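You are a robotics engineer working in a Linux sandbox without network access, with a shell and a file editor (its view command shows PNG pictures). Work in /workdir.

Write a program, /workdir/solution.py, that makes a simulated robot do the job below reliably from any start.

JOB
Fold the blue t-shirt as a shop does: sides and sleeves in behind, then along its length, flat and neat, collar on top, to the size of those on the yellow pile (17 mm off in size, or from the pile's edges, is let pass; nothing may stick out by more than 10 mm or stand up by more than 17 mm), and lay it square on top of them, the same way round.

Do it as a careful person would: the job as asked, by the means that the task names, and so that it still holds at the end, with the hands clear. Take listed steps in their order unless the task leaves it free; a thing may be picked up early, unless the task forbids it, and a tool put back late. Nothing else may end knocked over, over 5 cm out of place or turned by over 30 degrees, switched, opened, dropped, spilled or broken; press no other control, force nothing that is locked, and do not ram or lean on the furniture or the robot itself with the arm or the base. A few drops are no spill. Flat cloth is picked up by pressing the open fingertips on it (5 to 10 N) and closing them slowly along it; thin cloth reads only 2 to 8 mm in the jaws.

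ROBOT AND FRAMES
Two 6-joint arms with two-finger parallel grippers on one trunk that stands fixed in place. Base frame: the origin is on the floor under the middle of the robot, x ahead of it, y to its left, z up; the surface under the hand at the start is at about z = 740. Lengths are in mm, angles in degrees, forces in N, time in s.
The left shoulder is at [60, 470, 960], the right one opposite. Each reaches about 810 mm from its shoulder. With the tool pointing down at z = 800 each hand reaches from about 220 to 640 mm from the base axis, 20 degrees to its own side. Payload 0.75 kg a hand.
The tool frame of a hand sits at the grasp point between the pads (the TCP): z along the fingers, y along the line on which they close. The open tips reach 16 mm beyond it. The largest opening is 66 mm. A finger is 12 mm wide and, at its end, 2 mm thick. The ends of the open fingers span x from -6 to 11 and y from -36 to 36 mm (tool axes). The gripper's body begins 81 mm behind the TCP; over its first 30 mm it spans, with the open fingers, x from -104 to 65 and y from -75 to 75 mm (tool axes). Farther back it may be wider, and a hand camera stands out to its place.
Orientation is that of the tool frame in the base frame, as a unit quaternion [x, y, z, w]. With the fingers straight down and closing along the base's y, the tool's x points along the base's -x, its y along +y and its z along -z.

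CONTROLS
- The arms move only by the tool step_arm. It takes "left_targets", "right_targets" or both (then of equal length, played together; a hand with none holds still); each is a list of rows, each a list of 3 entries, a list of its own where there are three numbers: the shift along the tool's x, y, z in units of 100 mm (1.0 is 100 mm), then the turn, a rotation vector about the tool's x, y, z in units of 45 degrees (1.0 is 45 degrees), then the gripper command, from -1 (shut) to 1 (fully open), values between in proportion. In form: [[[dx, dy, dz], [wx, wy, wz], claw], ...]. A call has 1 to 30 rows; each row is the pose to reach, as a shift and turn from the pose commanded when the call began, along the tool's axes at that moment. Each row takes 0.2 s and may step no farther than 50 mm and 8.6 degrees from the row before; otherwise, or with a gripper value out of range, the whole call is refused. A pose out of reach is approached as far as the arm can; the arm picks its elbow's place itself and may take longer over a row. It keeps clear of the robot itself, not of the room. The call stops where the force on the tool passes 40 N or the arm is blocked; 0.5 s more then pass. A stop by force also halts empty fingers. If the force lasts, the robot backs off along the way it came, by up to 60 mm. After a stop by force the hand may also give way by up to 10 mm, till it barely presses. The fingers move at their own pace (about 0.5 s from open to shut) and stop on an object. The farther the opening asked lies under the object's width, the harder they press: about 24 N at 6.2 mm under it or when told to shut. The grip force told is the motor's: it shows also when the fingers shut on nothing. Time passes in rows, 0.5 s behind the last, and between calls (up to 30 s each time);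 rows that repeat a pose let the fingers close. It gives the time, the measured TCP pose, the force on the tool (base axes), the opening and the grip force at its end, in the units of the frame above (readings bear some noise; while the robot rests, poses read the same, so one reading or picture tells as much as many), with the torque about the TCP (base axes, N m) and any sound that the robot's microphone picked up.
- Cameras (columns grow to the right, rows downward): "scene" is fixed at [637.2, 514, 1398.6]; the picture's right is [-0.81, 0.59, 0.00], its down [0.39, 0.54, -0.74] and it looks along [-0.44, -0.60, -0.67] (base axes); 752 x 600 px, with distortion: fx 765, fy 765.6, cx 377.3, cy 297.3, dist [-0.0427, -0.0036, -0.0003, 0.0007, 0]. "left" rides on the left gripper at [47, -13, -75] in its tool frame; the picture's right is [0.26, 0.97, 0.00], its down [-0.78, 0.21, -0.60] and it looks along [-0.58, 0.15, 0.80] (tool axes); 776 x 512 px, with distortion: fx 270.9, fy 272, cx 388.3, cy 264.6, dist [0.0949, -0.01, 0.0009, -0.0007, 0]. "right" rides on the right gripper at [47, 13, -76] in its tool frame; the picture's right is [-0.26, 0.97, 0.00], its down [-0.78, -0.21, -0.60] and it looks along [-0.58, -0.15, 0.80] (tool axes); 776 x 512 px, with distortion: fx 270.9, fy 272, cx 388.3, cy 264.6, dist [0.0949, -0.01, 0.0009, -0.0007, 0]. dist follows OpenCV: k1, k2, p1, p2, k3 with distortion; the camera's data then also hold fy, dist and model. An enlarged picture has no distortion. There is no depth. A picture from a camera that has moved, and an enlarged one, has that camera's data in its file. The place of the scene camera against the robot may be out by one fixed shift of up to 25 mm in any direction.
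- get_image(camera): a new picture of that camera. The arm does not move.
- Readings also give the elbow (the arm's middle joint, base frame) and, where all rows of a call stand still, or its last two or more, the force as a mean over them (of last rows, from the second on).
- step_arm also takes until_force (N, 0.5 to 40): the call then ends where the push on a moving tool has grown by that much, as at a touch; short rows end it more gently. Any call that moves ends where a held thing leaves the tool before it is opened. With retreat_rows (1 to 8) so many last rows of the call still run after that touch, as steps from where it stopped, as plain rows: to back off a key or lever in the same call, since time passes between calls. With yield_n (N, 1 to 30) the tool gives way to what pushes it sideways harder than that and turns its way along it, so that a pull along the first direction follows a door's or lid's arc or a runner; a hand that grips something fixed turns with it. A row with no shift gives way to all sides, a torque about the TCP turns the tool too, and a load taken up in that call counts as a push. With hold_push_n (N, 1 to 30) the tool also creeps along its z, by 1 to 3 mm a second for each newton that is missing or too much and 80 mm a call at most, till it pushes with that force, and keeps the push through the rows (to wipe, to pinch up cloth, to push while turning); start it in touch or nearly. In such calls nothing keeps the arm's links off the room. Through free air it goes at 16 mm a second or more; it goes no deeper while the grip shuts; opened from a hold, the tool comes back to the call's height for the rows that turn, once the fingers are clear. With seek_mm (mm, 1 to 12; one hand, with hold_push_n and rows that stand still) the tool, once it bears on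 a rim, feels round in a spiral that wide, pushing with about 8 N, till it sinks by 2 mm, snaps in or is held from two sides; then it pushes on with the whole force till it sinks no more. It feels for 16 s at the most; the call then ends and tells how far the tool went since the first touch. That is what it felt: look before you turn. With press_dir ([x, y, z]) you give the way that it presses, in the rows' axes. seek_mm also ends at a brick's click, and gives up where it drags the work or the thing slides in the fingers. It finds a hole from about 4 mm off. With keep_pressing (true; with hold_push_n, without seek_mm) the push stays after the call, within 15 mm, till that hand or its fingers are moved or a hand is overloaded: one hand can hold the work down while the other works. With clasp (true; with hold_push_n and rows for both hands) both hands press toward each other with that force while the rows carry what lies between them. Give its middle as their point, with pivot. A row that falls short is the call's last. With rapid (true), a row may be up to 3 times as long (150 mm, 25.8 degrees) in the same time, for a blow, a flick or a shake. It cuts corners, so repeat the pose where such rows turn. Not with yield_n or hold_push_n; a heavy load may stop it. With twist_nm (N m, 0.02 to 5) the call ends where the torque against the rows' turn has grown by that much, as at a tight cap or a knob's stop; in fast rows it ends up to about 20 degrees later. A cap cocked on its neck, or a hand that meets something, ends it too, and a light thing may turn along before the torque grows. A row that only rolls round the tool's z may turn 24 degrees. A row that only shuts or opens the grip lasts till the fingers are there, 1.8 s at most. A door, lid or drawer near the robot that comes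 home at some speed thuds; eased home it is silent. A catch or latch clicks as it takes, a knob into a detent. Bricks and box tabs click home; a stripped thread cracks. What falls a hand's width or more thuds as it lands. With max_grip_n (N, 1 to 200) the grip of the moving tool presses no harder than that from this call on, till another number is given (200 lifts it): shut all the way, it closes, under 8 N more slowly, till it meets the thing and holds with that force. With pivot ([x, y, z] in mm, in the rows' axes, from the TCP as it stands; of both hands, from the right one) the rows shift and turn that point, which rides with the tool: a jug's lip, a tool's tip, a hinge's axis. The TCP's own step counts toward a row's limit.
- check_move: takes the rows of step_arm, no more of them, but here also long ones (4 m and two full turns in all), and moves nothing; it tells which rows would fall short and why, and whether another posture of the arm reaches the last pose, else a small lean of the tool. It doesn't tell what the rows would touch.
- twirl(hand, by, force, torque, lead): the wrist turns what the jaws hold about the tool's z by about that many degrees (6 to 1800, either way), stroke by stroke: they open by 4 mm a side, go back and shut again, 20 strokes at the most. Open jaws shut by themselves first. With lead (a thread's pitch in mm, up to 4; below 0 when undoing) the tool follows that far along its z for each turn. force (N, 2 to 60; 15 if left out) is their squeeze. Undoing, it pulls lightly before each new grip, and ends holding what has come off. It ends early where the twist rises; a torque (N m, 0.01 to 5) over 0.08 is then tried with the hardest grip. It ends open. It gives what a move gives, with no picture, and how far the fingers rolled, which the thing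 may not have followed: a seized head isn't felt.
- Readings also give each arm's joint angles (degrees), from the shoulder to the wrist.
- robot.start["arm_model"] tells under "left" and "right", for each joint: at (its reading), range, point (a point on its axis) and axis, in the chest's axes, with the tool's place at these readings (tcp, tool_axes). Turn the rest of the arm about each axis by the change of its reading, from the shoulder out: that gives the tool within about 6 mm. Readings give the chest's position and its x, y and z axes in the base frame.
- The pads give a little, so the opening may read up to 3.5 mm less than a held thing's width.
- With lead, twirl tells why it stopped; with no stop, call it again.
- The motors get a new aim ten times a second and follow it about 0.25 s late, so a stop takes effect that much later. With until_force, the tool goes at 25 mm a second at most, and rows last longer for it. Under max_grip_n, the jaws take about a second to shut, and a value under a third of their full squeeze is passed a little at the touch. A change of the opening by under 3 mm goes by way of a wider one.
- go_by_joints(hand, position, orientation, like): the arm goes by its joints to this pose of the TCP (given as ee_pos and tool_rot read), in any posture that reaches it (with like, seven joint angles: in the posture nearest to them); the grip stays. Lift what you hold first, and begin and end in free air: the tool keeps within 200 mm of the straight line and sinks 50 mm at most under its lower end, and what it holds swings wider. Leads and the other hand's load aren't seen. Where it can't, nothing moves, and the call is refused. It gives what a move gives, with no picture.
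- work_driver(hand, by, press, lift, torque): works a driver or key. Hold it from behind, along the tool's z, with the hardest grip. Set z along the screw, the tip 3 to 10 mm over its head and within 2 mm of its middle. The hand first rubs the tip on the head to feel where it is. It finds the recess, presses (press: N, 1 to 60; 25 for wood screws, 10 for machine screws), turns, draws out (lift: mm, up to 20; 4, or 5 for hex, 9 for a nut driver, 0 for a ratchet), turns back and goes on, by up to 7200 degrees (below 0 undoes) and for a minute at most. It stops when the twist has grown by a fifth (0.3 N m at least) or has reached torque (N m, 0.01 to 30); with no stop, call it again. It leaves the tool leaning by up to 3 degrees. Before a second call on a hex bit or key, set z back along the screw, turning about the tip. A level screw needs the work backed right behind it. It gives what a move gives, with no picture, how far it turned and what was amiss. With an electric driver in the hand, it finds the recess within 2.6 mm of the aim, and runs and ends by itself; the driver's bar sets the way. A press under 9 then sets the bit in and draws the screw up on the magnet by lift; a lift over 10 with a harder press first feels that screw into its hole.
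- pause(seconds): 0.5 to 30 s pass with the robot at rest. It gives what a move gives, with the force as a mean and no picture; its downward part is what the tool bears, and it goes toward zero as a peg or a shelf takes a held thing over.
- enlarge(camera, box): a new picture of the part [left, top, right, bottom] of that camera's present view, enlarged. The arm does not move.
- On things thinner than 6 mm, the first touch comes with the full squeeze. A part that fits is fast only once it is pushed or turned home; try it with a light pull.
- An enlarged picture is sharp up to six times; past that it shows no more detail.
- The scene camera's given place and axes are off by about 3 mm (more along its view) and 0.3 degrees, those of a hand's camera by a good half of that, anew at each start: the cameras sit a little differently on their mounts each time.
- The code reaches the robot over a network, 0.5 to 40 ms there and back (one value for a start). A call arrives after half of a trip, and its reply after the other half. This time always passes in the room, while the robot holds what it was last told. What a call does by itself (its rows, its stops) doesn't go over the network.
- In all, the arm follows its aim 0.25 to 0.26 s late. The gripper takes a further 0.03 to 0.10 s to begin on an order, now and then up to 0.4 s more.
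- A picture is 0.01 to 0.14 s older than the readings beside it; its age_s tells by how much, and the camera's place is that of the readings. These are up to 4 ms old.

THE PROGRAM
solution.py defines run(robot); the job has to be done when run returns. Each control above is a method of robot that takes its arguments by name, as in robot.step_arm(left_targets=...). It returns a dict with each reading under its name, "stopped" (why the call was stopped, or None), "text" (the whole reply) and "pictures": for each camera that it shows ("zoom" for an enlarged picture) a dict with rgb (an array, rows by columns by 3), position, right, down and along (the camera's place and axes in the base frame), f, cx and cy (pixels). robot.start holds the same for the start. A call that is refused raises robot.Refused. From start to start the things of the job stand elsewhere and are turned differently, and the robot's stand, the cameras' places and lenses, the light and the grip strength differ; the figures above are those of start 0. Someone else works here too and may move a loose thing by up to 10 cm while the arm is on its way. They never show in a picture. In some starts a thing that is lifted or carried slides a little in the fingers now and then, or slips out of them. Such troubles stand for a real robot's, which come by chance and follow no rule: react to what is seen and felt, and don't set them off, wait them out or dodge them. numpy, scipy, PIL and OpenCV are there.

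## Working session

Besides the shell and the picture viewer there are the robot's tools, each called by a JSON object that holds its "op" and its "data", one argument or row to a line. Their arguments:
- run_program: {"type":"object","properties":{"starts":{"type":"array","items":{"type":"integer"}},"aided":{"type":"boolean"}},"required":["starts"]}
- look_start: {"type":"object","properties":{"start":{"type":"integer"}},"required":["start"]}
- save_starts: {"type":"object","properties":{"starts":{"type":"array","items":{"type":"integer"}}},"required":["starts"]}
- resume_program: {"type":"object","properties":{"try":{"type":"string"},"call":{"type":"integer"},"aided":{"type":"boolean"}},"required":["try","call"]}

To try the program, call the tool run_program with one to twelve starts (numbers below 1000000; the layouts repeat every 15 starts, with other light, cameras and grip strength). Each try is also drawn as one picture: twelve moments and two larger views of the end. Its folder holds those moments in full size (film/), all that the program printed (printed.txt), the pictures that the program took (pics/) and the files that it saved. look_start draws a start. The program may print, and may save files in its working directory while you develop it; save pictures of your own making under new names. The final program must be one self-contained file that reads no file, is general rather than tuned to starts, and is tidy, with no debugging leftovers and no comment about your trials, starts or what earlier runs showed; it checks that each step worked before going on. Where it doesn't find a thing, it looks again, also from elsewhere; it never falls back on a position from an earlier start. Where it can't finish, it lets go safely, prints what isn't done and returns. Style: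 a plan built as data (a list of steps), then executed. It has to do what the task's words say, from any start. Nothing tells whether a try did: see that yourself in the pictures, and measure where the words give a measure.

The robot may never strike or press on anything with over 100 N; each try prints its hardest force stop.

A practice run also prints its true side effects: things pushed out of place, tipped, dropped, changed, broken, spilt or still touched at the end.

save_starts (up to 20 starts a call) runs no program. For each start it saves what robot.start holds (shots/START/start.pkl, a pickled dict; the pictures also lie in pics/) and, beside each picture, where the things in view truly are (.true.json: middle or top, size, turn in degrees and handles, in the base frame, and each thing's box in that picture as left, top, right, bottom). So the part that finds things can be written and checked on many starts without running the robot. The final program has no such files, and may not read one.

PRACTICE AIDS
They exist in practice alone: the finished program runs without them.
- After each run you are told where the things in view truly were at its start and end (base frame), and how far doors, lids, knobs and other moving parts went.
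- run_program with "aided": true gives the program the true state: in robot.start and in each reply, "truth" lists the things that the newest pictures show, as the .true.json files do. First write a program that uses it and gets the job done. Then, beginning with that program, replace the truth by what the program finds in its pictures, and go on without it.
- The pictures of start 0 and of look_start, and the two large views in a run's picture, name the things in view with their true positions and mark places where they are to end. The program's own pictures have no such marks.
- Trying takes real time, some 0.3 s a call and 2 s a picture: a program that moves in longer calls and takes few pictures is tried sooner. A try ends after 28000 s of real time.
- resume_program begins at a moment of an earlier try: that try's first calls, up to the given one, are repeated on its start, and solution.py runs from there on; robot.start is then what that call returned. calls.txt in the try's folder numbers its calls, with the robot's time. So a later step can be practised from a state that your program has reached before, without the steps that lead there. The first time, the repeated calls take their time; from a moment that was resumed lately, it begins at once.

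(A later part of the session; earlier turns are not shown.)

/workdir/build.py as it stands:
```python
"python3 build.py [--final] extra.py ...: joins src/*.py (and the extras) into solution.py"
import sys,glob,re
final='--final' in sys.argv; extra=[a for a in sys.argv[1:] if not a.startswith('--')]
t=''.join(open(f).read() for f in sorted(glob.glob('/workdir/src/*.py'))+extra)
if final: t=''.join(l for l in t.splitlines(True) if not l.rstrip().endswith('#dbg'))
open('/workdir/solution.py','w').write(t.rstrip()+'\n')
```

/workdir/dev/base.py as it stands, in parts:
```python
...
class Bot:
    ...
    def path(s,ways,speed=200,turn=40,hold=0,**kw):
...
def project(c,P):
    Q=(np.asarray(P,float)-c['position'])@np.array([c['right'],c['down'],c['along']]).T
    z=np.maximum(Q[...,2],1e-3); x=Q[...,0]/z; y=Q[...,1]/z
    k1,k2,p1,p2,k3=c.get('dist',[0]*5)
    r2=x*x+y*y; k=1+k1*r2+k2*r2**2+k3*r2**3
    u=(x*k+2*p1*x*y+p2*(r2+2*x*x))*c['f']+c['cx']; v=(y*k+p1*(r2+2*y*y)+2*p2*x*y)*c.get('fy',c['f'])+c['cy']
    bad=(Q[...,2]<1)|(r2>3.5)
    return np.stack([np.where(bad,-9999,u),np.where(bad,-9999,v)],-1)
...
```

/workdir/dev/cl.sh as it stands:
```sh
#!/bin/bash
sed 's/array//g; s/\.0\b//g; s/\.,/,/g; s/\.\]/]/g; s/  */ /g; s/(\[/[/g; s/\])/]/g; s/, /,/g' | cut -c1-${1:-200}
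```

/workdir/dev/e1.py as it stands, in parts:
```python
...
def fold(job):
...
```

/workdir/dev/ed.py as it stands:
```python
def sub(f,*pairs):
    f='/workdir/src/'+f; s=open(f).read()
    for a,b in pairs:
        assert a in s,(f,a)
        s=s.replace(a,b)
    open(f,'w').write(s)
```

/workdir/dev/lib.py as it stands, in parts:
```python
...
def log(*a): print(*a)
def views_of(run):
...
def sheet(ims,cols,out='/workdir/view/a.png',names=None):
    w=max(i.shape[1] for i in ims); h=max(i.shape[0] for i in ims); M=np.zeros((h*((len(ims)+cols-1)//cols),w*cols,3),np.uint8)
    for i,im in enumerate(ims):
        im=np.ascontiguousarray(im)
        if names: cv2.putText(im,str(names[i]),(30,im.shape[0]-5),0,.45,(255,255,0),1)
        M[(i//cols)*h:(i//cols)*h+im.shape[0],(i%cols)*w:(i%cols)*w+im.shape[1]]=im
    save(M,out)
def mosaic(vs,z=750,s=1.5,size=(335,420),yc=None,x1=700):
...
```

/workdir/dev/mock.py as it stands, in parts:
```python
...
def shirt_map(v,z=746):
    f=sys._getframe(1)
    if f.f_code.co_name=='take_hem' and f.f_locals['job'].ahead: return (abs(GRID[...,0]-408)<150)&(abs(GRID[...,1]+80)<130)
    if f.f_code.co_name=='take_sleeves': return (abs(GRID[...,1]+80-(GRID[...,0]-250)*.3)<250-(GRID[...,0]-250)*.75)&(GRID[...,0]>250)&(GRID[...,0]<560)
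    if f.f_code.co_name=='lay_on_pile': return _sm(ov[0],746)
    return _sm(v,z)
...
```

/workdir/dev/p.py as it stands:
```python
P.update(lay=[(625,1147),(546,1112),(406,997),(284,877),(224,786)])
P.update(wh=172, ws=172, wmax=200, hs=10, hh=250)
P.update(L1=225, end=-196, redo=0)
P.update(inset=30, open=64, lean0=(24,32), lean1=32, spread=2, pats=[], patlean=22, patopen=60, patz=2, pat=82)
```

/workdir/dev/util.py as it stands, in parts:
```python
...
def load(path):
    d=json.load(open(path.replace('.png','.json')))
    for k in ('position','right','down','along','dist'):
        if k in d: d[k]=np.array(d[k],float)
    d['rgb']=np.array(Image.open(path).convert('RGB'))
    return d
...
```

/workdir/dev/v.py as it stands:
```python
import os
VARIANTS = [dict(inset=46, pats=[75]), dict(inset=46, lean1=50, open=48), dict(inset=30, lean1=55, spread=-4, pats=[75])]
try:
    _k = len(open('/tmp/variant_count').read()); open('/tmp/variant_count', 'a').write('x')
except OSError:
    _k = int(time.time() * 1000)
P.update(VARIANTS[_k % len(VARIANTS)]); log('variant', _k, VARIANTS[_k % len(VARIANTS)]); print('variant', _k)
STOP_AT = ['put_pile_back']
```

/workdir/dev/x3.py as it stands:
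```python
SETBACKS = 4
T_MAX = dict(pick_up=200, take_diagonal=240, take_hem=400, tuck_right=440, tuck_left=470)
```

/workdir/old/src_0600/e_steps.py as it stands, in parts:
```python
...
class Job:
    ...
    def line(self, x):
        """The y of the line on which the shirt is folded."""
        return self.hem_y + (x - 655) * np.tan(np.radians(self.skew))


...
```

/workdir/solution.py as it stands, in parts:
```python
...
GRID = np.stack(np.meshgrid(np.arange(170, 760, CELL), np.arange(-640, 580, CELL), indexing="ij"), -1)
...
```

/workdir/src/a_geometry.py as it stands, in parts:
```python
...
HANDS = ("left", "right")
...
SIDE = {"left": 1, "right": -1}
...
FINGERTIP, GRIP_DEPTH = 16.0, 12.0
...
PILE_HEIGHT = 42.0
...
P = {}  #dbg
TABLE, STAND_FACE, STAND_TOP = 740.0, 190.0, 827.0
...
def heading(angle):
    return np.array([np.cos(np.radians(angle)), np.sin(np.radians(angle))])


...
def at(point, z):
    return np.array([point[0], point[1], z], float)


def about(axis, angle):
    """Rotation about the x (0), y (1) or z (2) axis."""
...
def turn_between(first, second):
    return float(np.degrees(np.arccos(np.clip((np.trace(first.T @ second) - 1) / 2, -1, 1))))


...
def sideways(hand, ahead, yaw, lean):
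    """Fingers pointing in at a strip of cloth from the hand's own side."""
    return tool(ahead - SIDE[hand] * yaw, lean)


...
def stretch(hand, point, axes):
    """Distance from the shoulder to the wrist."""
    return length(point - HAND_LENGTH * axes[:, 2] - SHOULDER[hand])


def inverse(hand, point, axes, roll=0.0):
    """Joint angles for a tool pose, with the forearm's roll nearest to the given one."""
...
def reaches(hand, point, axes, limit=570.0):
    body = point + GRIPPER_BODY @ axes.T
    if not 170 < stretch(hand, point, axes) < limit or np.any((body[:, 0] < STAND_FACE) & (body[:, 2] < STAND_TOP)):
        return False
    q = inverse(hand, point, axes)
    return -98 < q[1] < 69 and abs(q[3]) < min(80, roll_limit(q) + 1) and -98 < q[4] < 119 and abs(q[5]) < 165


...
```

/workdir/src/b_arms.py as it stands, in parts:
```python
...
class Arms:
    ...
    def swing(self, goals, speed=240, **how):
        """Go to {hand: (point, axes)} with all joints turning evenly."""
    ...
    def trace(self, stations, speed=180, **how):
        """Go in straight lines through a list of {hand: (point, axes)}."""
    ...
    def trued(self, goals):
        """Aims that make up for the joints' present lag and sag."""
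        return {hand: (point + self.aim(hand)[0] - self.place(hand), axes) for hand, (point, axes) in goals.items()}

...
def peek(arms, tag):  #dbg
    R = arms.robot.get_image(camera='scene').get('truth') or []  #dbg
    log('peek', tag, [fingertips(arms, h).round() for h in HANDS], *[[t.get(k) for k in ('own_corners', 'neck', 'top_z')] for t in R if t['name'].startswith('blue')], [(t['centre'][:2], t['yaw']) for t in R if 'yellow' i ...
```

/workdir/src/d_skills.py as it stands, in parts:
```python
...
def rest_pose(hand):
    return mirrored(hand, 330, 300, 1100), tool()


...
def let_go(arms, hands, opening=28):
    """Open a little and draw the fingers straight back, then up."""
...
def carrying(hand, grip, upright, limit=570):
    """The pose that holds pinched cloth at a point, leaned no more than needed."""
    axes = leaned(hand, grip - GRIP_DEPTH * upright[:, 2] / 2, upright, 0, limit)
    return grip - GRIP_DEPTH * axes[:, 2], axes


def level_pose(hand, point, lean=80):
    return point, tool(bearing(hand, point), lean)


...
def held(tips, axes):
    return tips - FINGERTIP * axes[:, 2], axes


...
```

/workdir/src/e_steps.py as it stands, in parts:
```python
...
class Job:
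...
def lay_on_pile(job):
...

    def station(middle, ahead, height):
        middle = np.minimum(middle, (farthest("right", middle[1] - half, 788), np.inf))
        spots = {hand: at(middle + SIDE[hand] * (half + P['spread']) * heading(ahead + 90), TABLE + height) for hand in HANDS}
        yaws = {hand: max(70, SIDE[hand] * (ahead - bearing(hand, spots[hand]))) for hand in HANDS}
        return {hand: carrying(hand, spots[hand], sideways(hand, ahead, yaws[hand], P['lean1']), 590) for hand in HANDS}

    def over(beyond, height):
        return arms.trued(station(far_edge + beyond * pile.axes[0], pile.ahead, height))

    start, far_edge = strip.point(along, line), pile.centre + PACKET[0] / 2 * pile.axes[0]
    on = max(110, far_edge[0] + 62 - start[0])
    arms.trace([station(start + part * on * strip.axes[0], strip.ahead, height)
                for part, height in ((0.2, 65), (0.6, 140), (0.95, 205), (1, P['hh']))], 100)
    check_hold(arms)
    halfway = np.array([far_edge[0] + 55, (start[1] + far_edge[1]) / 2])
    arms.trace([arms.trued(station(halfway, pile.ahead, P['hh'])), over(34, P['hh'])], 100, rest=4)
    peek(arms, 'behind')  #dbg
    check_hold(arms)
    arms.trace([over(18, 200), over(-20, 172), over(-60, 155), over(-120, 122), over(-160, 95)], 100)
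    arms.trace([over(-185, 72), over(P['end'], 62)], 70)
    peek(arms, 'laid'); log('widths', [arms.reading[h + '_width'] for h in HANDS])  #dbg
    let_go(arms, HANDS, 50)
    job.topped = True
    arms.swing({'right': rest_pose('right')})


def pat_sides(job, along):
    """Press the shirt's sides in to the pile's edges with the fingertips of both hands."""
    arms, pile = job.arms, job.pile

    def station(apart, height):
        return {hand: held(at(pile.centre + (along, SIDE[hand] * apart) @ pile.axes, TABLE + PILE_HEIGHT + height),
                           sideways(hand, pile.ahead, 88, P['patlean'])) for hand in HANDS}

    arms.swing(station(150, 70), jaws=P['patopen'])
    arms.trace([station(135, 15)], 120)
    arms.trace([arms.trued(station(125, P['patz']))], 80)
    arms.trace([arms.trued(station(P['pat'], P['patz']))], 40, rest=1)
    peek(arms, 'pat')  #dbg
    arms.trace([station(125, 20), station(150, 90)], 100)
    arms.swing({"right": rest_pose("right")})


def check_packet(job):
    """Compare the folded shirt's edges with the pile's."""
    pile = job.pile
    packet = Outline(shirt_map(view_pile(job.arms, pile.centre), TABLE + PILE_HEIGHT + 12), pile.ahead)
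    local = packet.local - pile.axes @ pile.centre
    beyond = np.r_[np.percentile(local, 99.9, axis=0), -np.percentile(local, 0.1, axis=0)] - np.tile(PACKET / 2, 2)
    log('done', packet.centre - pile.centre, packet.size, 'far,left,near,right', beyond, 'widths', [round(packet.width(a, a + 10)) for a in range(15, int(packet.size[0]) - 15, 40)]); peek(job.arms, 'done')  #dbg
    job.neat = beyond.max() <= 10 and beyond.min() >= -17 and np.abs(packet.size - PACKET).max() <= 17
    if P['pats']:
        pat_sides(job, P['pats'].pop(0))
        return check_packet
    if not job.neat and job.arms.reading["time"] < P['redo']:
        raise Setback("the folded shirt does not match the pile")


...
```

{"op": "resume_program", "data": {
  "try": "107_start75",
  "call": 229,
  "aided": true
}}

```text
start 75: the program ran to its end; ended at 397 s after 39 calls; force stops 0; side effects: tee pile was pushed out of place; picture: runs/108_start75/film.png
truly, at the start (base frame, mm): blue t-shirt middle [482.0, 110.0, 768.0], its own corners (two of the hem, then the upper outer ends) [[515.0, 40.0, 742.0], [440.0, 100.0, 741.0], [560.0, 149.0, 741.0], [531.0, 112.0, 776.0]], the middle of its top edge [524.0, 123.0, 769.0], 22% lying open; folded yellow t-shirt middle [415.0, 335.0, 771.0], turned -86.0 degrees; folded yellow t-shirt middle [428.0, 342.0, 750.0], turned -89.0 degrees
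truly, at the end (base frame, mm): blue t-shirt middle [372.0, 195.0, 795.0], its own corners (two of the hem, then the upper outer ends) [[475.0, 294.0, 788.0], [463.0, 127.0, 789.0], [407.0, 247.0, 787.0], [417.0, 185.0, 794.0]], the middle of its top edge [484.0, 184.0, 783.0], 27% lying open; folded yellow t-shirt middle [382.0, 195.0, 771.0], turned -93.0 degrees; folded yellow t-shirt middle [393.0, 200.0, 750.0], turned -94.0 degrees; brown carton left bottom flap middle [305.0, -405.0, 749.0], turned to 0.0 degrees (shut 90.0, open 0.0); brown carton left wall middle [395.0, -405.0, 749.0], turned to 2.0 degrees (shut 90.0, open 0.0); brown carton front bottom flap middle [301.0, -440.0, 742.0], turned to 0.0 degrees (shut 90.0, open 0.0); brown carton middle [395.0, -440.0, 742.0], turned -90.0 degrees; brown carton left top flap middle [485.0, -405.0, 749.0], turned to 0.0 degrees (shut 90.0, open 0.0); brown carton front top flap middle [489.0, -440.0, 742.0], turned to 0.0 degrees (shut 90.0, open 0.0); red tape gun middle [589.0, -256.0, 769.0], turned 10.0 degrees
truly, parts that move: brown carton left bottom flap turns from 90 (shut) to 0 (open) degrees: 0 at the start, 0 to 0 on the way, 0 at the end; brown carton left wall turns from 90 (shut) to 0 (open) degrees: 2 at the start, 2 to 2 on the way, 2 at the end; brown carton front bottom flap turns from 90 (shut) to 0 (open) degrees: 0 at the start, 0 to 0 on the way, 0 at the end; brown carton left top flap turns from 90 (shut) to 0 (open) degrees: 0 at the start, 0 to 0 on the way, 0 at the end; brown carton front top flap turns from 90 (shut) to 0 (open) degrees: 0 at the start, 0 to 0 on the way, 0 at the end; brown carton back wall turns from 90 (shut) to 0 (open) degrees: 178 at the start, 178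 to 178 on the way, 178 at the end; brown carton back top flap turns from 90 (shut) to 0 (open) degrees: 0 at the start, 0 to 0 on the way, 0 at the end; brown carton back bottom flap turns from 90 (shut) to 0 (open) degrees: 0 at the start, 0 to 0 on the way, 0 at the end
variant 0
```

{"op": "resume_program", "data": {
  "try": "107_start75",
  "call": 229,
  "aided": true
}}

```text
start 75: the program ran to its end; ended at 372 s after 25 calls; force stops 0; side effects: tee pile was pushed out of place; picture: runs/109_start75/film.png
truly, at the start (base frame, mm): blue t-shirt middle [482.0, 110.0, 768.0], its own corners (two of the hem, then the upper outer ends) [[515.0, 40.0, 742.0], [440.0, 100.0, 741.0], [560.0, 149.0, 741.0], [531.0, 112.0, 776.0]], the middle of its top edge [524.0, 123.0, 769.0], 22% lying open; folded yellow t-shirt middle [415.0, 335.0, 771.0], turned -86.0 degrees; folded yellow t-shirt middle [428.0, 342.0, 750.0], turned -89.0 degrees
truly, at the end (base frame, mm): blue t-shirt middle [377.0, 207.0, 795.0], its own corners (two of the hem, then the upper outer ends) [[487.0, 280.0, 786.0], [469.0, 168.0, 793.0], [419.0, 240.0, 786.0], [425.0, 199.0, 794.0]], the middle of its top edge [487.0, 197.0, 783.0], 26% lying open; folded yellow t-shirt middle [384.0, 204.0, 771.0], turned -91.0 degrees; folded yellow t-shirt middle [394.0, 204.0, 750.0], turned -93.0 degrees; brown carton left bottom flap middle [305.0, -405.0, 749.0], turned to 0.0 degrees (shut 90.0, open 0.0); brown carton left wall middle [395.0, -405.0, 749.0], turned to 2.0 degrees (shut 90.0, open 0.0); brown carton front bottom flap middle [301.0, -440.0, 742.0], turned to 0.0 degrees (shut 90.0, open 0.0); brown carton middle [395.0, -440.0, 742.0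], turned -90.0 degrees; brown carton left top flap middle [485.0, -405.0, 749.0], turned to 0.0 degrees (shut 90.0, open 0.0); brown carton front top flap middle [489.0, -440.0, 742.0], turned to 0.0 degrees (shut 90.0, open 0.0); red tape gun middle [589.0, -256.0, 769.0], turned 10.0 degrees
truly, parts that move: brown carton left bottom flap turns from 90 (shut) to 0 (open) degrees: 0 at the start, 0 to 0 on the way, 0 at the end; brown carton left wall turns from 90 (shut) to 0 (open) degrees: 2 at the start, 2 to 2 on the way, 2 at the end; brown carton front bottom flap turns from 90 (shut) to 0 (open) degrees: 0 at the start, 0 to 0 on the way, 0 at the end; brown carton left top flap turns from 90 (shut) to 0 (open) degrees: 0 at the start, 0 to 0 on the way, 0 at the end; brown carton front top flap turns from 90 (shut) to 0 (open) degrees: 0 at the start, 0 to 0 on the way, 0 at the end
variant 1
```

```bash
cd /workdir; ls runs | tail -2; for r in runs/108* runs/109*; do grep -h '^variant\|^done\|^peek [bdlp]\|^half\|SETB\|^widths' $r/log.txt | dev/cl.sh 230; tail -3 $r/log.txt | cut -c1-60; done
```

```text
108_start75
109_start75
variant 0 {'inset': 46,'pats': [75]}
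widths [6.9,6.7]
half 38.9 1.9
peek behind [[531,242,985],[530,166,999]] [[[512,275,786],[534,183,814],[513,233,878],[554,211,882]],[580,165,822],1022] [[384,204],-91)]
peek laid [[306,242,804],[311,163,796]] [[[472,305,786],[468,143,790],[405,259,787],[419,197,795]],[483,201,783],830] [[384,204],-91)]
widths [6.9,6.7]
done [2. 8] [222. 202] far,left,near,right [-5. 13. -7. -1] widths [164,182,188,192,196]
peek done [[ 313,242,1058],[ 332,-298,1078]] [[[472,305,784],[469,143,789],[406,259,787],[419,197,794]],[485,201,783],820] [[384,204],-91)]
peek pat [[458,289,781],[428,77,765]] [[[473,295,791],[464,127,789],[407,247,787],[417,185,794]],[484,184,783],820] [[382,195],-93)]
done [-3. -3] [220. 200] far,left,near,right [-11. 1. -3. 7] widths [164,182,190,188,196]
peek done [[ 312,241,1057],[ 331,-296,1078]] [[[475,294,788],[463,127,789],[407,247,787],[417,185,794]],[484,184,783],820] [[382,195],-93)]
done [-3. -3.] [220. 200.] far,left,near,right [-11.   1.  -
peek done [array([ 312.,  241., 1057.]), array([ 331., -296.
===== put_pile_back call 40 t 396.4
variant 1 {'inset': 46,'lean1': 50,'open': 48}
widths [4.8,6.4]
half 38.9 1.9
peek behind [[533,242,993],[536,162,984]] [[[506,262,783],[550,201,791],[504,235,854],[544,221,863]],[582,224,804],1009] [[384,204],-91)]
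peek laid [[308,241,805],[307,165,807]] [[[487,280,786],[468,168,794],[418,240,786],[424,198,794]],[486,197,784],825] [[384,204],-91)]
widths [4.6,6.2]
done [1. 8] [228. 194] far,left,near,right [-3. 9. -3. -5] widths [150,160,174,186,190]
peek done [[ 311,240,1057],[ 332,-298,1078]] [[[487,280,786],[469,168,793],[419,240,786],[425,199,794]],[487,197,783],820] [[384,204],-91)]
done [1. 8.] [228. 194.] far,left,near,right [-3.  9. -3. -5
peek done [array([ 311.,  240., 1057.]), array([ 332., -298.
===== put_pile_back call 26 t 371.4
```

```bash
cd /workdir && cat > dev/dn.py <<'E'
"python3 dev/dn.py RUNGLOB... : packets from above with the true pile outline"
import sys; sys.path.insert(0,'/workdir/dev')
from lib import *
ims,N=[],[]
for g in sys.argv[1:]:
  for run in sorted(glob.glob('/workdir/runs/'+g+'*')):
    V=views_of(run); k=0; L=open(run+'/log.txt').read().splitlines()
    for i,l in enumerate(L):
        if l.startswith('  look'): k+=1
        if l.startswith('done'):
            m=re.search(r'\[\(\[([\d.]+), ([\d.]+)\], (-[\d.]+)\)\]',L[i+1])
            vs=V[k-2:k]
            c,yaw=(np.array([float(m.group(1)),float(m.group(2))]),float(m.group(3))+90) if m else (GRID[shirt_map(vs,797)].mean(0),0)
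            s=.85; im=mosaic(vs,797,s=s,size=(330,315),x1=int(c[0]+140),yc=c[1])
            pts=np.array([c+heading(yaw)*a*114.5+heading(yaw+90)*b*94.5 for a,b in((1,1),(1,-1),(-1,-1),(-1,1))])
            if m: cv2.polylines(im,[np.int32(np.c_[(c[1]+s*315/2-pts[:,1])/s,(int(c[0]+140)-pts[:,0])/s])],True,(255,0,0),1)
            ims.append(im); N.append(os.path.basename(run))
sheet([np.uint8(255*(i/255.)**.75) for i in ims[-12:]],4,names=N[-12:])
E
python3 dev/dn.py 107_start75 108 109; grep -v '  look\|  truth' runs/108_start75/log.txt | tail -22 | dev/cl.sh 170
```

```text
 t=375.2 r=141 #24 l [ 311. 244. 1080] err [ 2.4 -2.5 -6.4] rot 2 w 63.8 F [3.7,-3.7,1.9] q [-42. -4. 91. 0. 93. -42]
done [2. 8] [222. 202] far,left,near,right [-5. 13. -7. -1] widths [164,182,188,192,196]
peek done [[ 313,242,1058],[ 332,-298,1078]] [[[472,305,784],[469,143,789],[406,259,787],[419,197,794]],[485,201,783],820] [[384,204],-91)]
 t=379.3 r=145 #27 l [461. 360. 867] err [-2.8 -0.2 -3.5] rot 1 w 59.8 F [0.9,-0.6,2.4] q [ -5. 19. 106. -27. 55. 99]
 t=379.3 r=145 #27 r [461. 48. 867] err [ 2. -4.5 -17.2] rot 1 w 59.6 F [4.2,2.8,0.5] q [ 48. 64. 23. 14. 76. -41]
 t=380.9 r=146 #28 l [461. 345. 812] err [-0.8 3.4 -2.5] rot 1 w 59.8 F [0.5,-0.2,1.7] q [ -7. 26. 108. -30. 47. 102]
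 t=380.9 r=146 #28 r [459. 61. 812] err [ 0.3 -6.3 -10.5] rot 1 w 59.6 F [-1.5,-3.1,1.4] q [ 49. 72. 18. 14. 73. -41]
 t=381.8 r=146 #29 l [462. 332. 801] err [-3. 3.7 -4. ] rot 1 w 59.8 F [-1,0.6,2.1] q [ -9. 27. 107. -31. 45. 101]
 t=381.8 r=146 #29 r [451. 68. 808] err [ 2.9 -11.1 -14. ] rot 1 w 59.6 F [-4.9,-7.1,1.2] q [ 50. 72. 18. 14. 73. -40]
STOP None ['right hand out of reach,approached as far as the arm can: row 2 (row 2: joint 2 at its end (1 is at the shoulder); short by 6 mm and 0 degrees)']
 t=384.1 r=153 #30 l [464. 288. 803] err [-5.4 6.6 -6.7] rot 1 w 59.8 F [-4.5,3,1.2] q [-15. 29. 105. -31. 44. 95]
 t=384.1 r=153 #30 r [427. 86. 810] err [ 0.9 -15.1 -29.4] rot 2 w 59.6 F [8.3,10.5,-2.3] q [ 53. 72. 18. 13. 72. -37]
peek pat [[458,289,781],[428,77,765]] [[[473,295,791],[464,127,789],[407,247,787],[417,185,794]],[484,184,783],820] [[382,195],-93)]
 t=386.5 r=160 #32 l [461. 360. 887] err [ -8.8 0.1 -15.8] rot 3 w 59.8 F [-0.5,-0.3,-3.4] q [ -5. 17. 105. -26. 58. 97]
 t=386.5 r=160 #32 r [460. 47. 887] err [ -4. -7.6 -29.2] rot 2 w 59.6 F [-0.2,-0.2,-1.5] q [ 48. 65. 18. 14. 80. -40]
 t=390.6 r=162 #34 r [ 330. -300. 1100] err [ 2.3 4.8 -5.9] rot 1 w 59.6 F [3.5,3.2,2.6] q [32. -7. 91. 0. 97. 32]
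===== check_packet call 34 t 390.6
 t=394.9 r=165 #36 l [ 311. 139. 1080] err [ 1.9 0.4 -16.6] rot 2 w 63.8 F [0,0.8,-3.2] q [-53. 11. 72. 0. 97. -53]
 t=396.4 r=167 #38 l [ 311. 244. 1080] err [ 0.9 -3.6 -7.3] rot 1 w 63.8 F [2.9,-3.9,3] q [-42. -4. 91. 0. 93. -42]
done [-3. -3] [220. 200] far,left,near,right [-11. 1. -3. 7] widths [164,182,190,188,196]
peek done [[ 312,241,1057],[ 331,-296,1078]] [[[475,294,788],[463,127,789],[407,247,787],[417,185,794]],[484,184,783],820] [[382,195],-93)]
===== put_pile_back call 40 t 396.4
```

View /workdir/view/a.png

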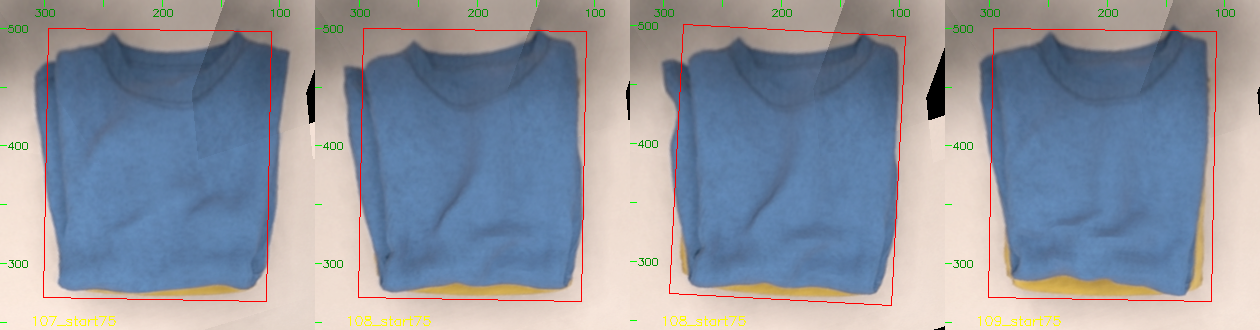

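```bash
cd /workdir && python3 - <<'E'
import sys; sys.path.insert(0,'dev')
from lib import *
ims=[];N=[]
for run,c in (('107_start75',(384,204)),('107_start81',None),('107_start88',None),('106_start63',None),('106_start73',None),('105_start58',None)):
    V=[v for v in views_of('runs/'+run) if v.hand=='right'][-1]
    l=[l for l in open('runs/'+run+'/log.txt') if l.startswith('peek done')][0]
    m=re.search(r'([\d.]+)\] \[\(\[([\d.]+), ([\d.]+)\]',l); c=float(m.group(2)),float(m.group(3))
    s=.5; xs=np.arange(c[0]-160,c[0]+160,s); zs=np.arange(870,735,-s)
    Pn=np.stack([*np.meshgrid(xs,zs)],-1); Pn=np.dstack([Pn[...,0],np.full(Pn.shape[:2],c[1]-85),Pn[...,1]])
    cc,r,ok=V.project(Pn); im=cv2.remap(V.rgb,np.float32(cc),np.float32(r),cv2.INTER_CUBIC)
    for z in (782,800,820): cv2.line(im,(0,int((870-z)/s)),(25,int((870-z)/s)),(255,0,0))
    ims.append(im); N.append(f'{run} top {m.group(1)} cam z {V.position[2]:.0f}')
sheet([np.uint8(255*(i/255.)**.6) for i in ims],2,names=N)
E
```

```text
(no output)
```

View /workdir/view/a.png

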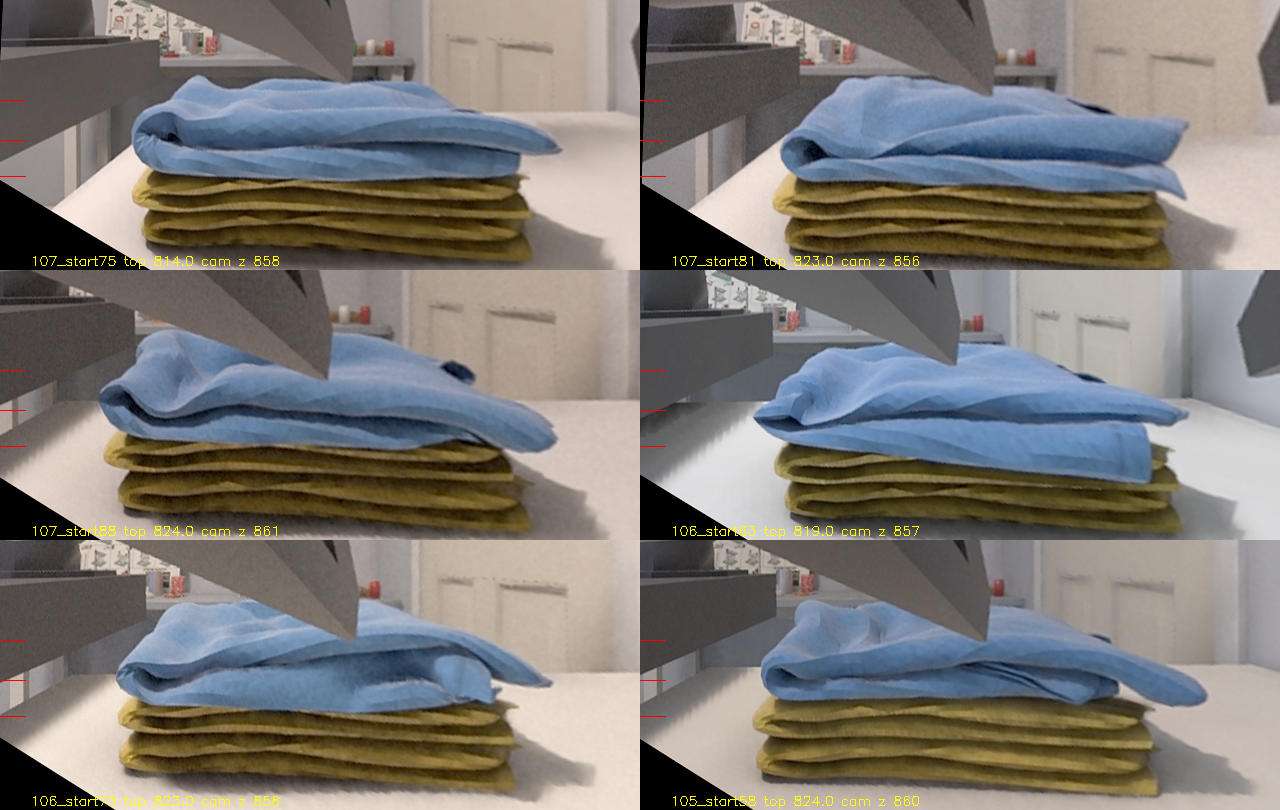

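```bash
cd /workdir && cat > /tmp/e4.py <<'E'
import sys,re; sys.path.insert(0,'/workdir/dev')
from ed import sub
s=open('/workdir/src/e_steps.py').read()
old=s[s.index('def pat_sides'):s.index('def check_packet')]
sub('e_steps.py',(old,'''def smooth(job, height):
    """Stroke the top layer lightly towards the fold."""
    arms, pile = job.arms, job.pile

    def station(along, above):
        spots = {hand: at(pile.centre + (along, SIDE[hand] * P['brushy']) @ pile.axes, TABLE + PILE_HEIGHT + above) for hand in HANDS}
        return {hand: held(spots[hand], sideways(hand, pile.ahead, 80, 34)) for hand in HANDS}

    arms.swing(station(-10, 100), jaws=8)
    arms.trace([station(-10, 50)], 120)
    arms.trace([arms.trued(station(-20, height))], 80)
    arms.trace([arms.trued(station(-30, height)), arms.trued(station(-135, height))], 70)
    peek(arms, 'pat')  #dbg
    arms.trace([station(-130, 100)], 120)
    arms.swing({"right": rest_pose("right")})


'''),("pat_sides(job, P","smooth(job, P"),
("def station(middle, ahead, height):","def station(middle, ahead, height, tilt=0):"),
("        return {hand: carrying(hand, spots[hand], sideways(hand, ahead, yaws[hand], P['lean1']), 590) for hand in HANDS}",
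"""        return {hand: carrying(hand, spots[hand], trailing(hand, spots[hand], sideways(hand, ahead, yaws[hand], P['lean1']), tilt), 590)
                for hand in HANDS}"""),
("""    def over(beyond, height):
        return arms.trued(station(far_edge + beyond * pile.axes[0], pile.ahead, height))""","""    def over(beyond, height, tilt=0):
        return arms.trued(station(far_edge + beyond * pile.axes[0], pile.ahead, height, tilt))"""),
("over(-60, 155), over(-120, 122), over(-160, 95)], 100)","over(-60, 155, P['tilt'] / 4), over(-120, 122, P['tilt'] / 2), over(-160, 95, P['tilt'] * .8)], 100)"),
("over(-185, 72), over(P['end'], 62)], 70)","over(-185, 72, P['tilt']), over(P['end'], P['endz'], P['tilt'])], 70)"),
("let_go(arms, HANDS, 50)","let_go(arms, HANDS, P['rel'])"),
("    peek(arms, 'behind')  #dbg\n",""),
)
sub('d_skills.py',('def level_pose(','''def trailing(hand, point, axes, most):
    """Tool axes tilted so that the tips point away from the robot, as far as the arm allows."""
    choices = (about(1, -tilt) @ axes for tilt in np.arange(most, 0, -5))
    return next((each for each in choices if reaches(hand, point - GRIP_DEPTH * each[:, 2], each, 590)), axes)


def level_pose('''))
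E
python3 /tmp/e4.py; echo "P.update(tilt=0, endz=62, rel=50, brushy=50)" >> dev/p.py; python3 - <<'E'
import sys; sys.path.insert(0,'/workdir/dev')
from lib import *
for y in (150,204,260):
  for lean in (24,32,40):
    for h in HANDS:
        p=np.array([303,y+SIDE[h]*48,802.]); a0=sideways(h,0,70,lean); a=trailing(h,p,a0,50)
        print(y,lean,h,round(turn_between(a,a0)),inverse(h,p-12*a[:,2],a).round(),round(stretch(h,p-12*a[:,2],a)), end=' | ')
    print()
E
python3 -c "
import pickle;s=pickle.load(open('/workdir/shots/0/start.pkl','rb'))
print([j['range'] for j in s['arm_model']['left']['joints']] if 'joints' in s['arm_model']['left'] else s['arm_model']['left'])"
```

```text
150 24 left 0 [-42.  11. 134. -41.  17.  66.] 289 | 150 24 right 20 [ 73.  45.  75. -35.  33.  25.] 513 | 
150 32 left 15 [-46.  11. 147.  12. -17.  16.] 231 | 150 32 right 15 [ 71.  43.  82. -37.  21.  28.] 493 | 
150 40 left 20 [-45.  16. 152.   9. -38.  22.] 205 | 150 40 right 5 [ 68.  42.  86. -11.  10.   6.] 480 | 
204 24 left 20 [-43.   6. 152.  -4. -14.  36.] 203 | 204 24 right 20 [ 75.  56.  53. -29.  43.  17.] 565 | 
204 32 left 15 [-35.   8. 154.  29. -22.   8.] 195 | 204 32 right 15 [ 73.  52.  63. -28.  30.  19.] 544 | 
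204 40 left 20 [-32.  14. 159.  23. -43.  21.] 171 | 204 40 right 10 [ 71.  50.  71. -27.  17.  21.] 526 | 
260 24 left 20 [-29.   2. 159.  24. -18.  20.] 170 | 260 24 right 0 [70. 72. 18. -0. 66.  0.] 639 | 
260 32 left 10 [-18.   4. 156.  66. -24. -15.] 183 | 260 32 right 0 [70. 73. 18. -0. 57.  1.] 612 | 
260 40 left 10 [-11.   9. 158.  61. -37.  -2.] 173 | 260 40 right 20 [ 75.  62.  49. -41.  27.  29.] 573 | 
{'at': [18.64, 5.95, 0.0, 90.89, 0.04, 84.37, 18.4], 'range': [[-175.0, 175.0], [-104.0, 70.0], [0.0, 0.0], [2.0, 178.0], [-175.0, 175.0], [-105.0, 126.0], [-175.0, 175.0]], 'point': [[60.0, 470.0, -48.0], [60.0, 470.0, 0.0], [60.0, 470.0, 0.0], [145.6, 441.1, 292.2], [333.7, 377.7, 268.4], [427.8, 346.0, 256.5], [425.7, 346.6, 151.8]], 'axis': [[0.0, 0.0, -1.0], [0.3196, 0.9476, 0.0], [0.0, 0.0, 0.0], [0.3196, 0.9476, 0.0], [-0.9408, 0.3173, 0.1189], [0.3195, 0.9476, -0.0007], [0.0201, -0.0061, 0.9998]], 'slides': [False, False, False, False, False, False, False], 'tcp': [423.9, 347.2, 56.8], 'tool_axes': [[-0.9998, 0.0032, 0.0194], [0.0034, 1.0, 0.006], [-0.0193, 0.0061, -0.9998]]}
```

```bash
cd /workdir && sed -i "s/^VARIANTS = .*/VARIANTS = [dict(inset=38, lean1=40, open=56, tilt=20, rel=40, pats=[20]), dict(inset=38, lean1=40, open=44, spread=6, endz=72, pats=[15])]/" dev/v.py; : > /tmp/variant_count; python3 build.py dev/p.py dev/x3.py; echo "P.update(pats=[20], tilt=20)" >> solution.py; python3 dev/mock.py | grep -i 'unreach\|too long\|SETB\|Trace\|Error'; python3 dev/resume.py 107_start75 230 - dev/p.py dev/v.py
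```

```text
resume 107_start75 call ['227', '228', '229'] lay_on_pile
```

{"op": "resume_program", "data": {
  "try": "107_start75",
  "call": 229,
  "aided": true
}}

```text
start 75: the program ran to its end; ended at 397 s after 38 calls; force stops 0; side effects: tee pile was pushed out of place; tee pile was pushed out of place; boat tee is still touched; picture: runs/110_start75/film.png
truly, at the start (base frame, mm): blue t-shirt middle [482.0, 110.0, 768.0], its own corners (two of the hem, then the upper outer ends) [[515.0, 40.0, 742.0], [440.0, 100.0, 741.0], [560.0, 149.0, 741.0], [531.0, 112.0, 776.0]], the middle of its top edge [524.0, 123.0, 769.0], 22% lying open; folded yellow t-shirt middle [415.0, 335.0, 771.0], turned -86.0 degrees; folded yellow t-shirt middle [428.0, 342.0, 750.0], turned -89.0 degrees
truly, at the end (base frame, mm): blue t-shirt middle [244.0, 273.0, 782.0], its own corners (two of the hem, then the upper outer ends) [[314.0, 346.0, 746.0], [347.0, 290.0, 783.0], [267.0, 299.0, 784.0], [277.0, 304.0, 793.0]], the middle of its top edge [325.0, 308.0, 755.0], 21% lying open; folded yellow t-shirt middle [311.0, 193.0, 771.0], turned -106.0 degrees; folded yellow t-shirt middle [381.0, 202.0, 750.0], turned -94.0 degrees; brown carton left bottom flap middle [305.0, -405.0, 749.0], turned to 0.0 degrees (shut 90.0, open 0.0); brown carton left wall middle [395.0, -405.0, 749.0], turned to 2.0 degrees (shut 90.0, open 0.0); brown carton front bottom flap middle [301.0, -440.0, 742.0], turned to 0.0 degrees (shut 90.0, open 0.0); brown carton middle [395.0, -440.0, 742.0], turned -90.0 degrees; brown carton left top flap middle [485.0, -405.0, 749.0], turned to 0.0 degrees (shut 90.0, open 0.0); brown carton front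 top flap middle [489.0, -440.0, 742.0], turned to 0.0 degrees (shut 90.0, open 0.0); red tape gun middle [589.0, -256.0, 769.0], turned 10.0 degrees
truly, parts that move: brown carton left bottom flap turns from 90 (shut) to 0 (open) degrees: 0 at the start, 0 to 0 on the way, 0 at the end; brown carton left wall turns from 90 (shut) to 0 (open) degrees: 2 at the start, 2 to 2 on the way, 2 at the end; brown carton front bottom flap turns from 90 (shut) to 0 (open) degrees: 0 at the start, 0 to 0 on the way, 0 at the end; brown carton left top flap turns from 90 (shut) to 0 (open) degrees: 0 at the start, 0 to 0 on the way, 0 at the end; brown carton front top flap turns from 90 (shut) to 0 (open) degrees: 0 at the start, 0 to 0 on the way, 0 at the end
variant 0
```

{"op": "resume_program", "data": {
  "try": "107_start75",
  "call": 229,
  "aided": true
}}

```text
start 75: the program ran to its end; ended at 399 s after 38 calls; force stops 0; side effects: tee pile was pushed out of place; picture: runs/111_start75/film.png
truly, at the start (base frame, mm): blue t-shirt middle [482.0, 110.0, 768.0], its own corners (two of the hem, then the upper outer ends) [[515.0, 40.0, 742.0], [440.0, 100.0, 741.0], [560.0, 149.0, 741.0], [531.0, 112.0, 776.0]], the middle of its top edge [524.0, 123.0, 769.0], 22% lying open; folded yellow t-shirt middle [415.0, 335.0, 771.0], turned -86.0 degrees; folded yellow t-shirt middle [428.0, 342.0, 750.0], turned -89.0 degrees
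truly, at the end (base frame, mm): blue t-shirt middle [317.0, 262.0, 787.0], its own corners (two of the hem, then the upper outer ends) [[367.0, 332.0, 742.0], [422.0, 261.0, 767.0], [361.0, 294.0, 778.0], [362.0, 286.0, 791.0]], the middle of its top edge [406.0, 298.0, 755.0], 24% lying open; folded yellow t-shirt middle [294.0, 196.0, 771.0], turned -100.0 degrees; folded yellow t-shirt middle [331.0, 195.0, 750.0], turned -97.0 degrees; brown carton left bottom flap middle [305.0, -405.0, 749.0], turned to 0.0 degrees (shut 90.0, open 0.0); brown carton left wall middle [395.0, -405.0, 749.0], turned to 2.0 degrees (shut 90.0, open 0.0); brown carton front bottom flap middle [301.0, -440.0, 742.0], turned to 0.0 degrees (shut 90.0, open 0.0); brown carton middle [395.0, -440.0, 742.0], turned -90.0 degrees; brown carton left top flap middle [485.0, -405.0, 749.0], turned to 0.0 degrees (shut 90.0, open 0.0); brown carton front top flap middle [489.0, -440.0, 742.0], turned to 0.0 degrees (shut 90.0, open 0.0); red tape gun middle [589.0, -256.0, 769.0], turned 10.0 degrees
truly, parts that move: brown carton left bottom flap turns from 90 (shut) to 0 (open) degrees: 0 at the start, 0 to 0 on the way, 0 at the end; brown carton left wall turns from 90 (shut) to 0 (open) degrees: 2 at the start, 2 to 2 on the way, 2 at the end; brown carton front bottom flap turns from 90 (shut) to 0 (open) degrees: 0 at the start, 0 to 0 on the way, 0 at the end; brown carton left top flap turns from 90 (shut) to 0 (open) degrees: 0 at the start, 0 to 0 on the way, 0 at the end; brown carton front top flap turns from 90 (shut) to 0 (open) degrees: 0 at the start, 0 to 0 on the way, 0 at the end
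variant 1
```

```bash
cd /workdir; for r in runs/110* runs/111*; do grep -h '^variant\|^done\|^peek [bdlp]\|^half\|SETB\|^widths\|STOP' $r/log.txt | dev/cl.sh 230; done; python3 dev/dn.py 110 111
```

```text
variant 0 {'inset': 38,'lean1': 40,'open': 56,'tilt': 20,'rel': 40,'pats': [20]}
widths [5.5,6.9]
half 46.9 1.9
STOP None ["right hand out of reach,approached as far as the arm can: row 7 (row 7: the arm can't take that pose from this posture; short by 2 mm and 3 degrees)"]
peek laid [[270,260,864],[333,222,817]] [[[353,346,742],[434,298,784],[348,298,787],[366,303,795]],[411,325,757],886] [[384,204],-91)]
widths [5,6.7]
done [-43. 63] [248. 200] far,left,near,right [-35. 67. 51. -57] widths [40,132,188,172,96,54]
peek done [[ 311,240,1057],[ 331,-296,1077]] [[[366,344,741],[434,299,784],[348,298,784],[365,305,791]],[415,322,750],834] [[384,204],-91)]
peek pat [[251,256,798],[253,149,785]] [[[313,344,749],[343,290,792],[265,299,782],[274,303,793]],[327,308,760],822] [[309,193],-106)]
done [-103. 67] [184. 196] far,left,near,right [-127. 69. 81. -67] widths [142,172,168,76]
peek done [[ 311,240,1057],[ 330,-298,1077]] [[[314,346,746],[347,290,783],[267,299,784],[277,304,793]],[325,308,755],824] [[311,193],-106)]
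variant 1 {'inset': 38,'lean1': 40,'open': 44,'spread': 6,'endz': 72,'pats': [15]}
widths [8.7,5.5]
half 46.9 1.9
STOP None ["right hand out of reach,approached as far as the arm can: row 7 (row 7: the arm can't take that pose from this posture; short by 3 mm and 3 degrees)"]
STOP None ['right hand out of reach,approached as far as the arm can: row 16 (row 16: joint 2 at its end (1 is at the shoulder); short by 5 mm and 0 degrees)']
peek laid [[323,265,842],[406,222,813]] [[[451,337,742],[510,275,759],[454,304,783],[454,295,794]],[498,309,757],852] [[381,208],-90)]
widths [7.8,5]
done [13. 61] [232. 184] far,left,near,right [ 13.7 55. -13. -63. ] widths [52,100,162,178,138,50]
peek done [[ 309,241,1056],[ 330,-298,1077]] [[[451,337,742],[503,263,757],[449,295,784],[452,285,793]],[503,300,758],830] [[374,199],-91)]
peek pat [[253,253,796],[260,151,786]] [[[373,330,742],[427,250,768],[367,286,781],[367,277,792]],[416,287,758],822] [[294,196],-100)]
done [-68. 60] [266. 190] far,left,near,right [-51. 59. 85. -61] widths [58,118,166,174,156,88]
peek done [[ 311,240,1057],[ 331,-296,1077]] [[[367,332,742],[422,261,767],[361,294,778],[362,286,791]],[406,298,755],823] [[294,196],-100)]
```

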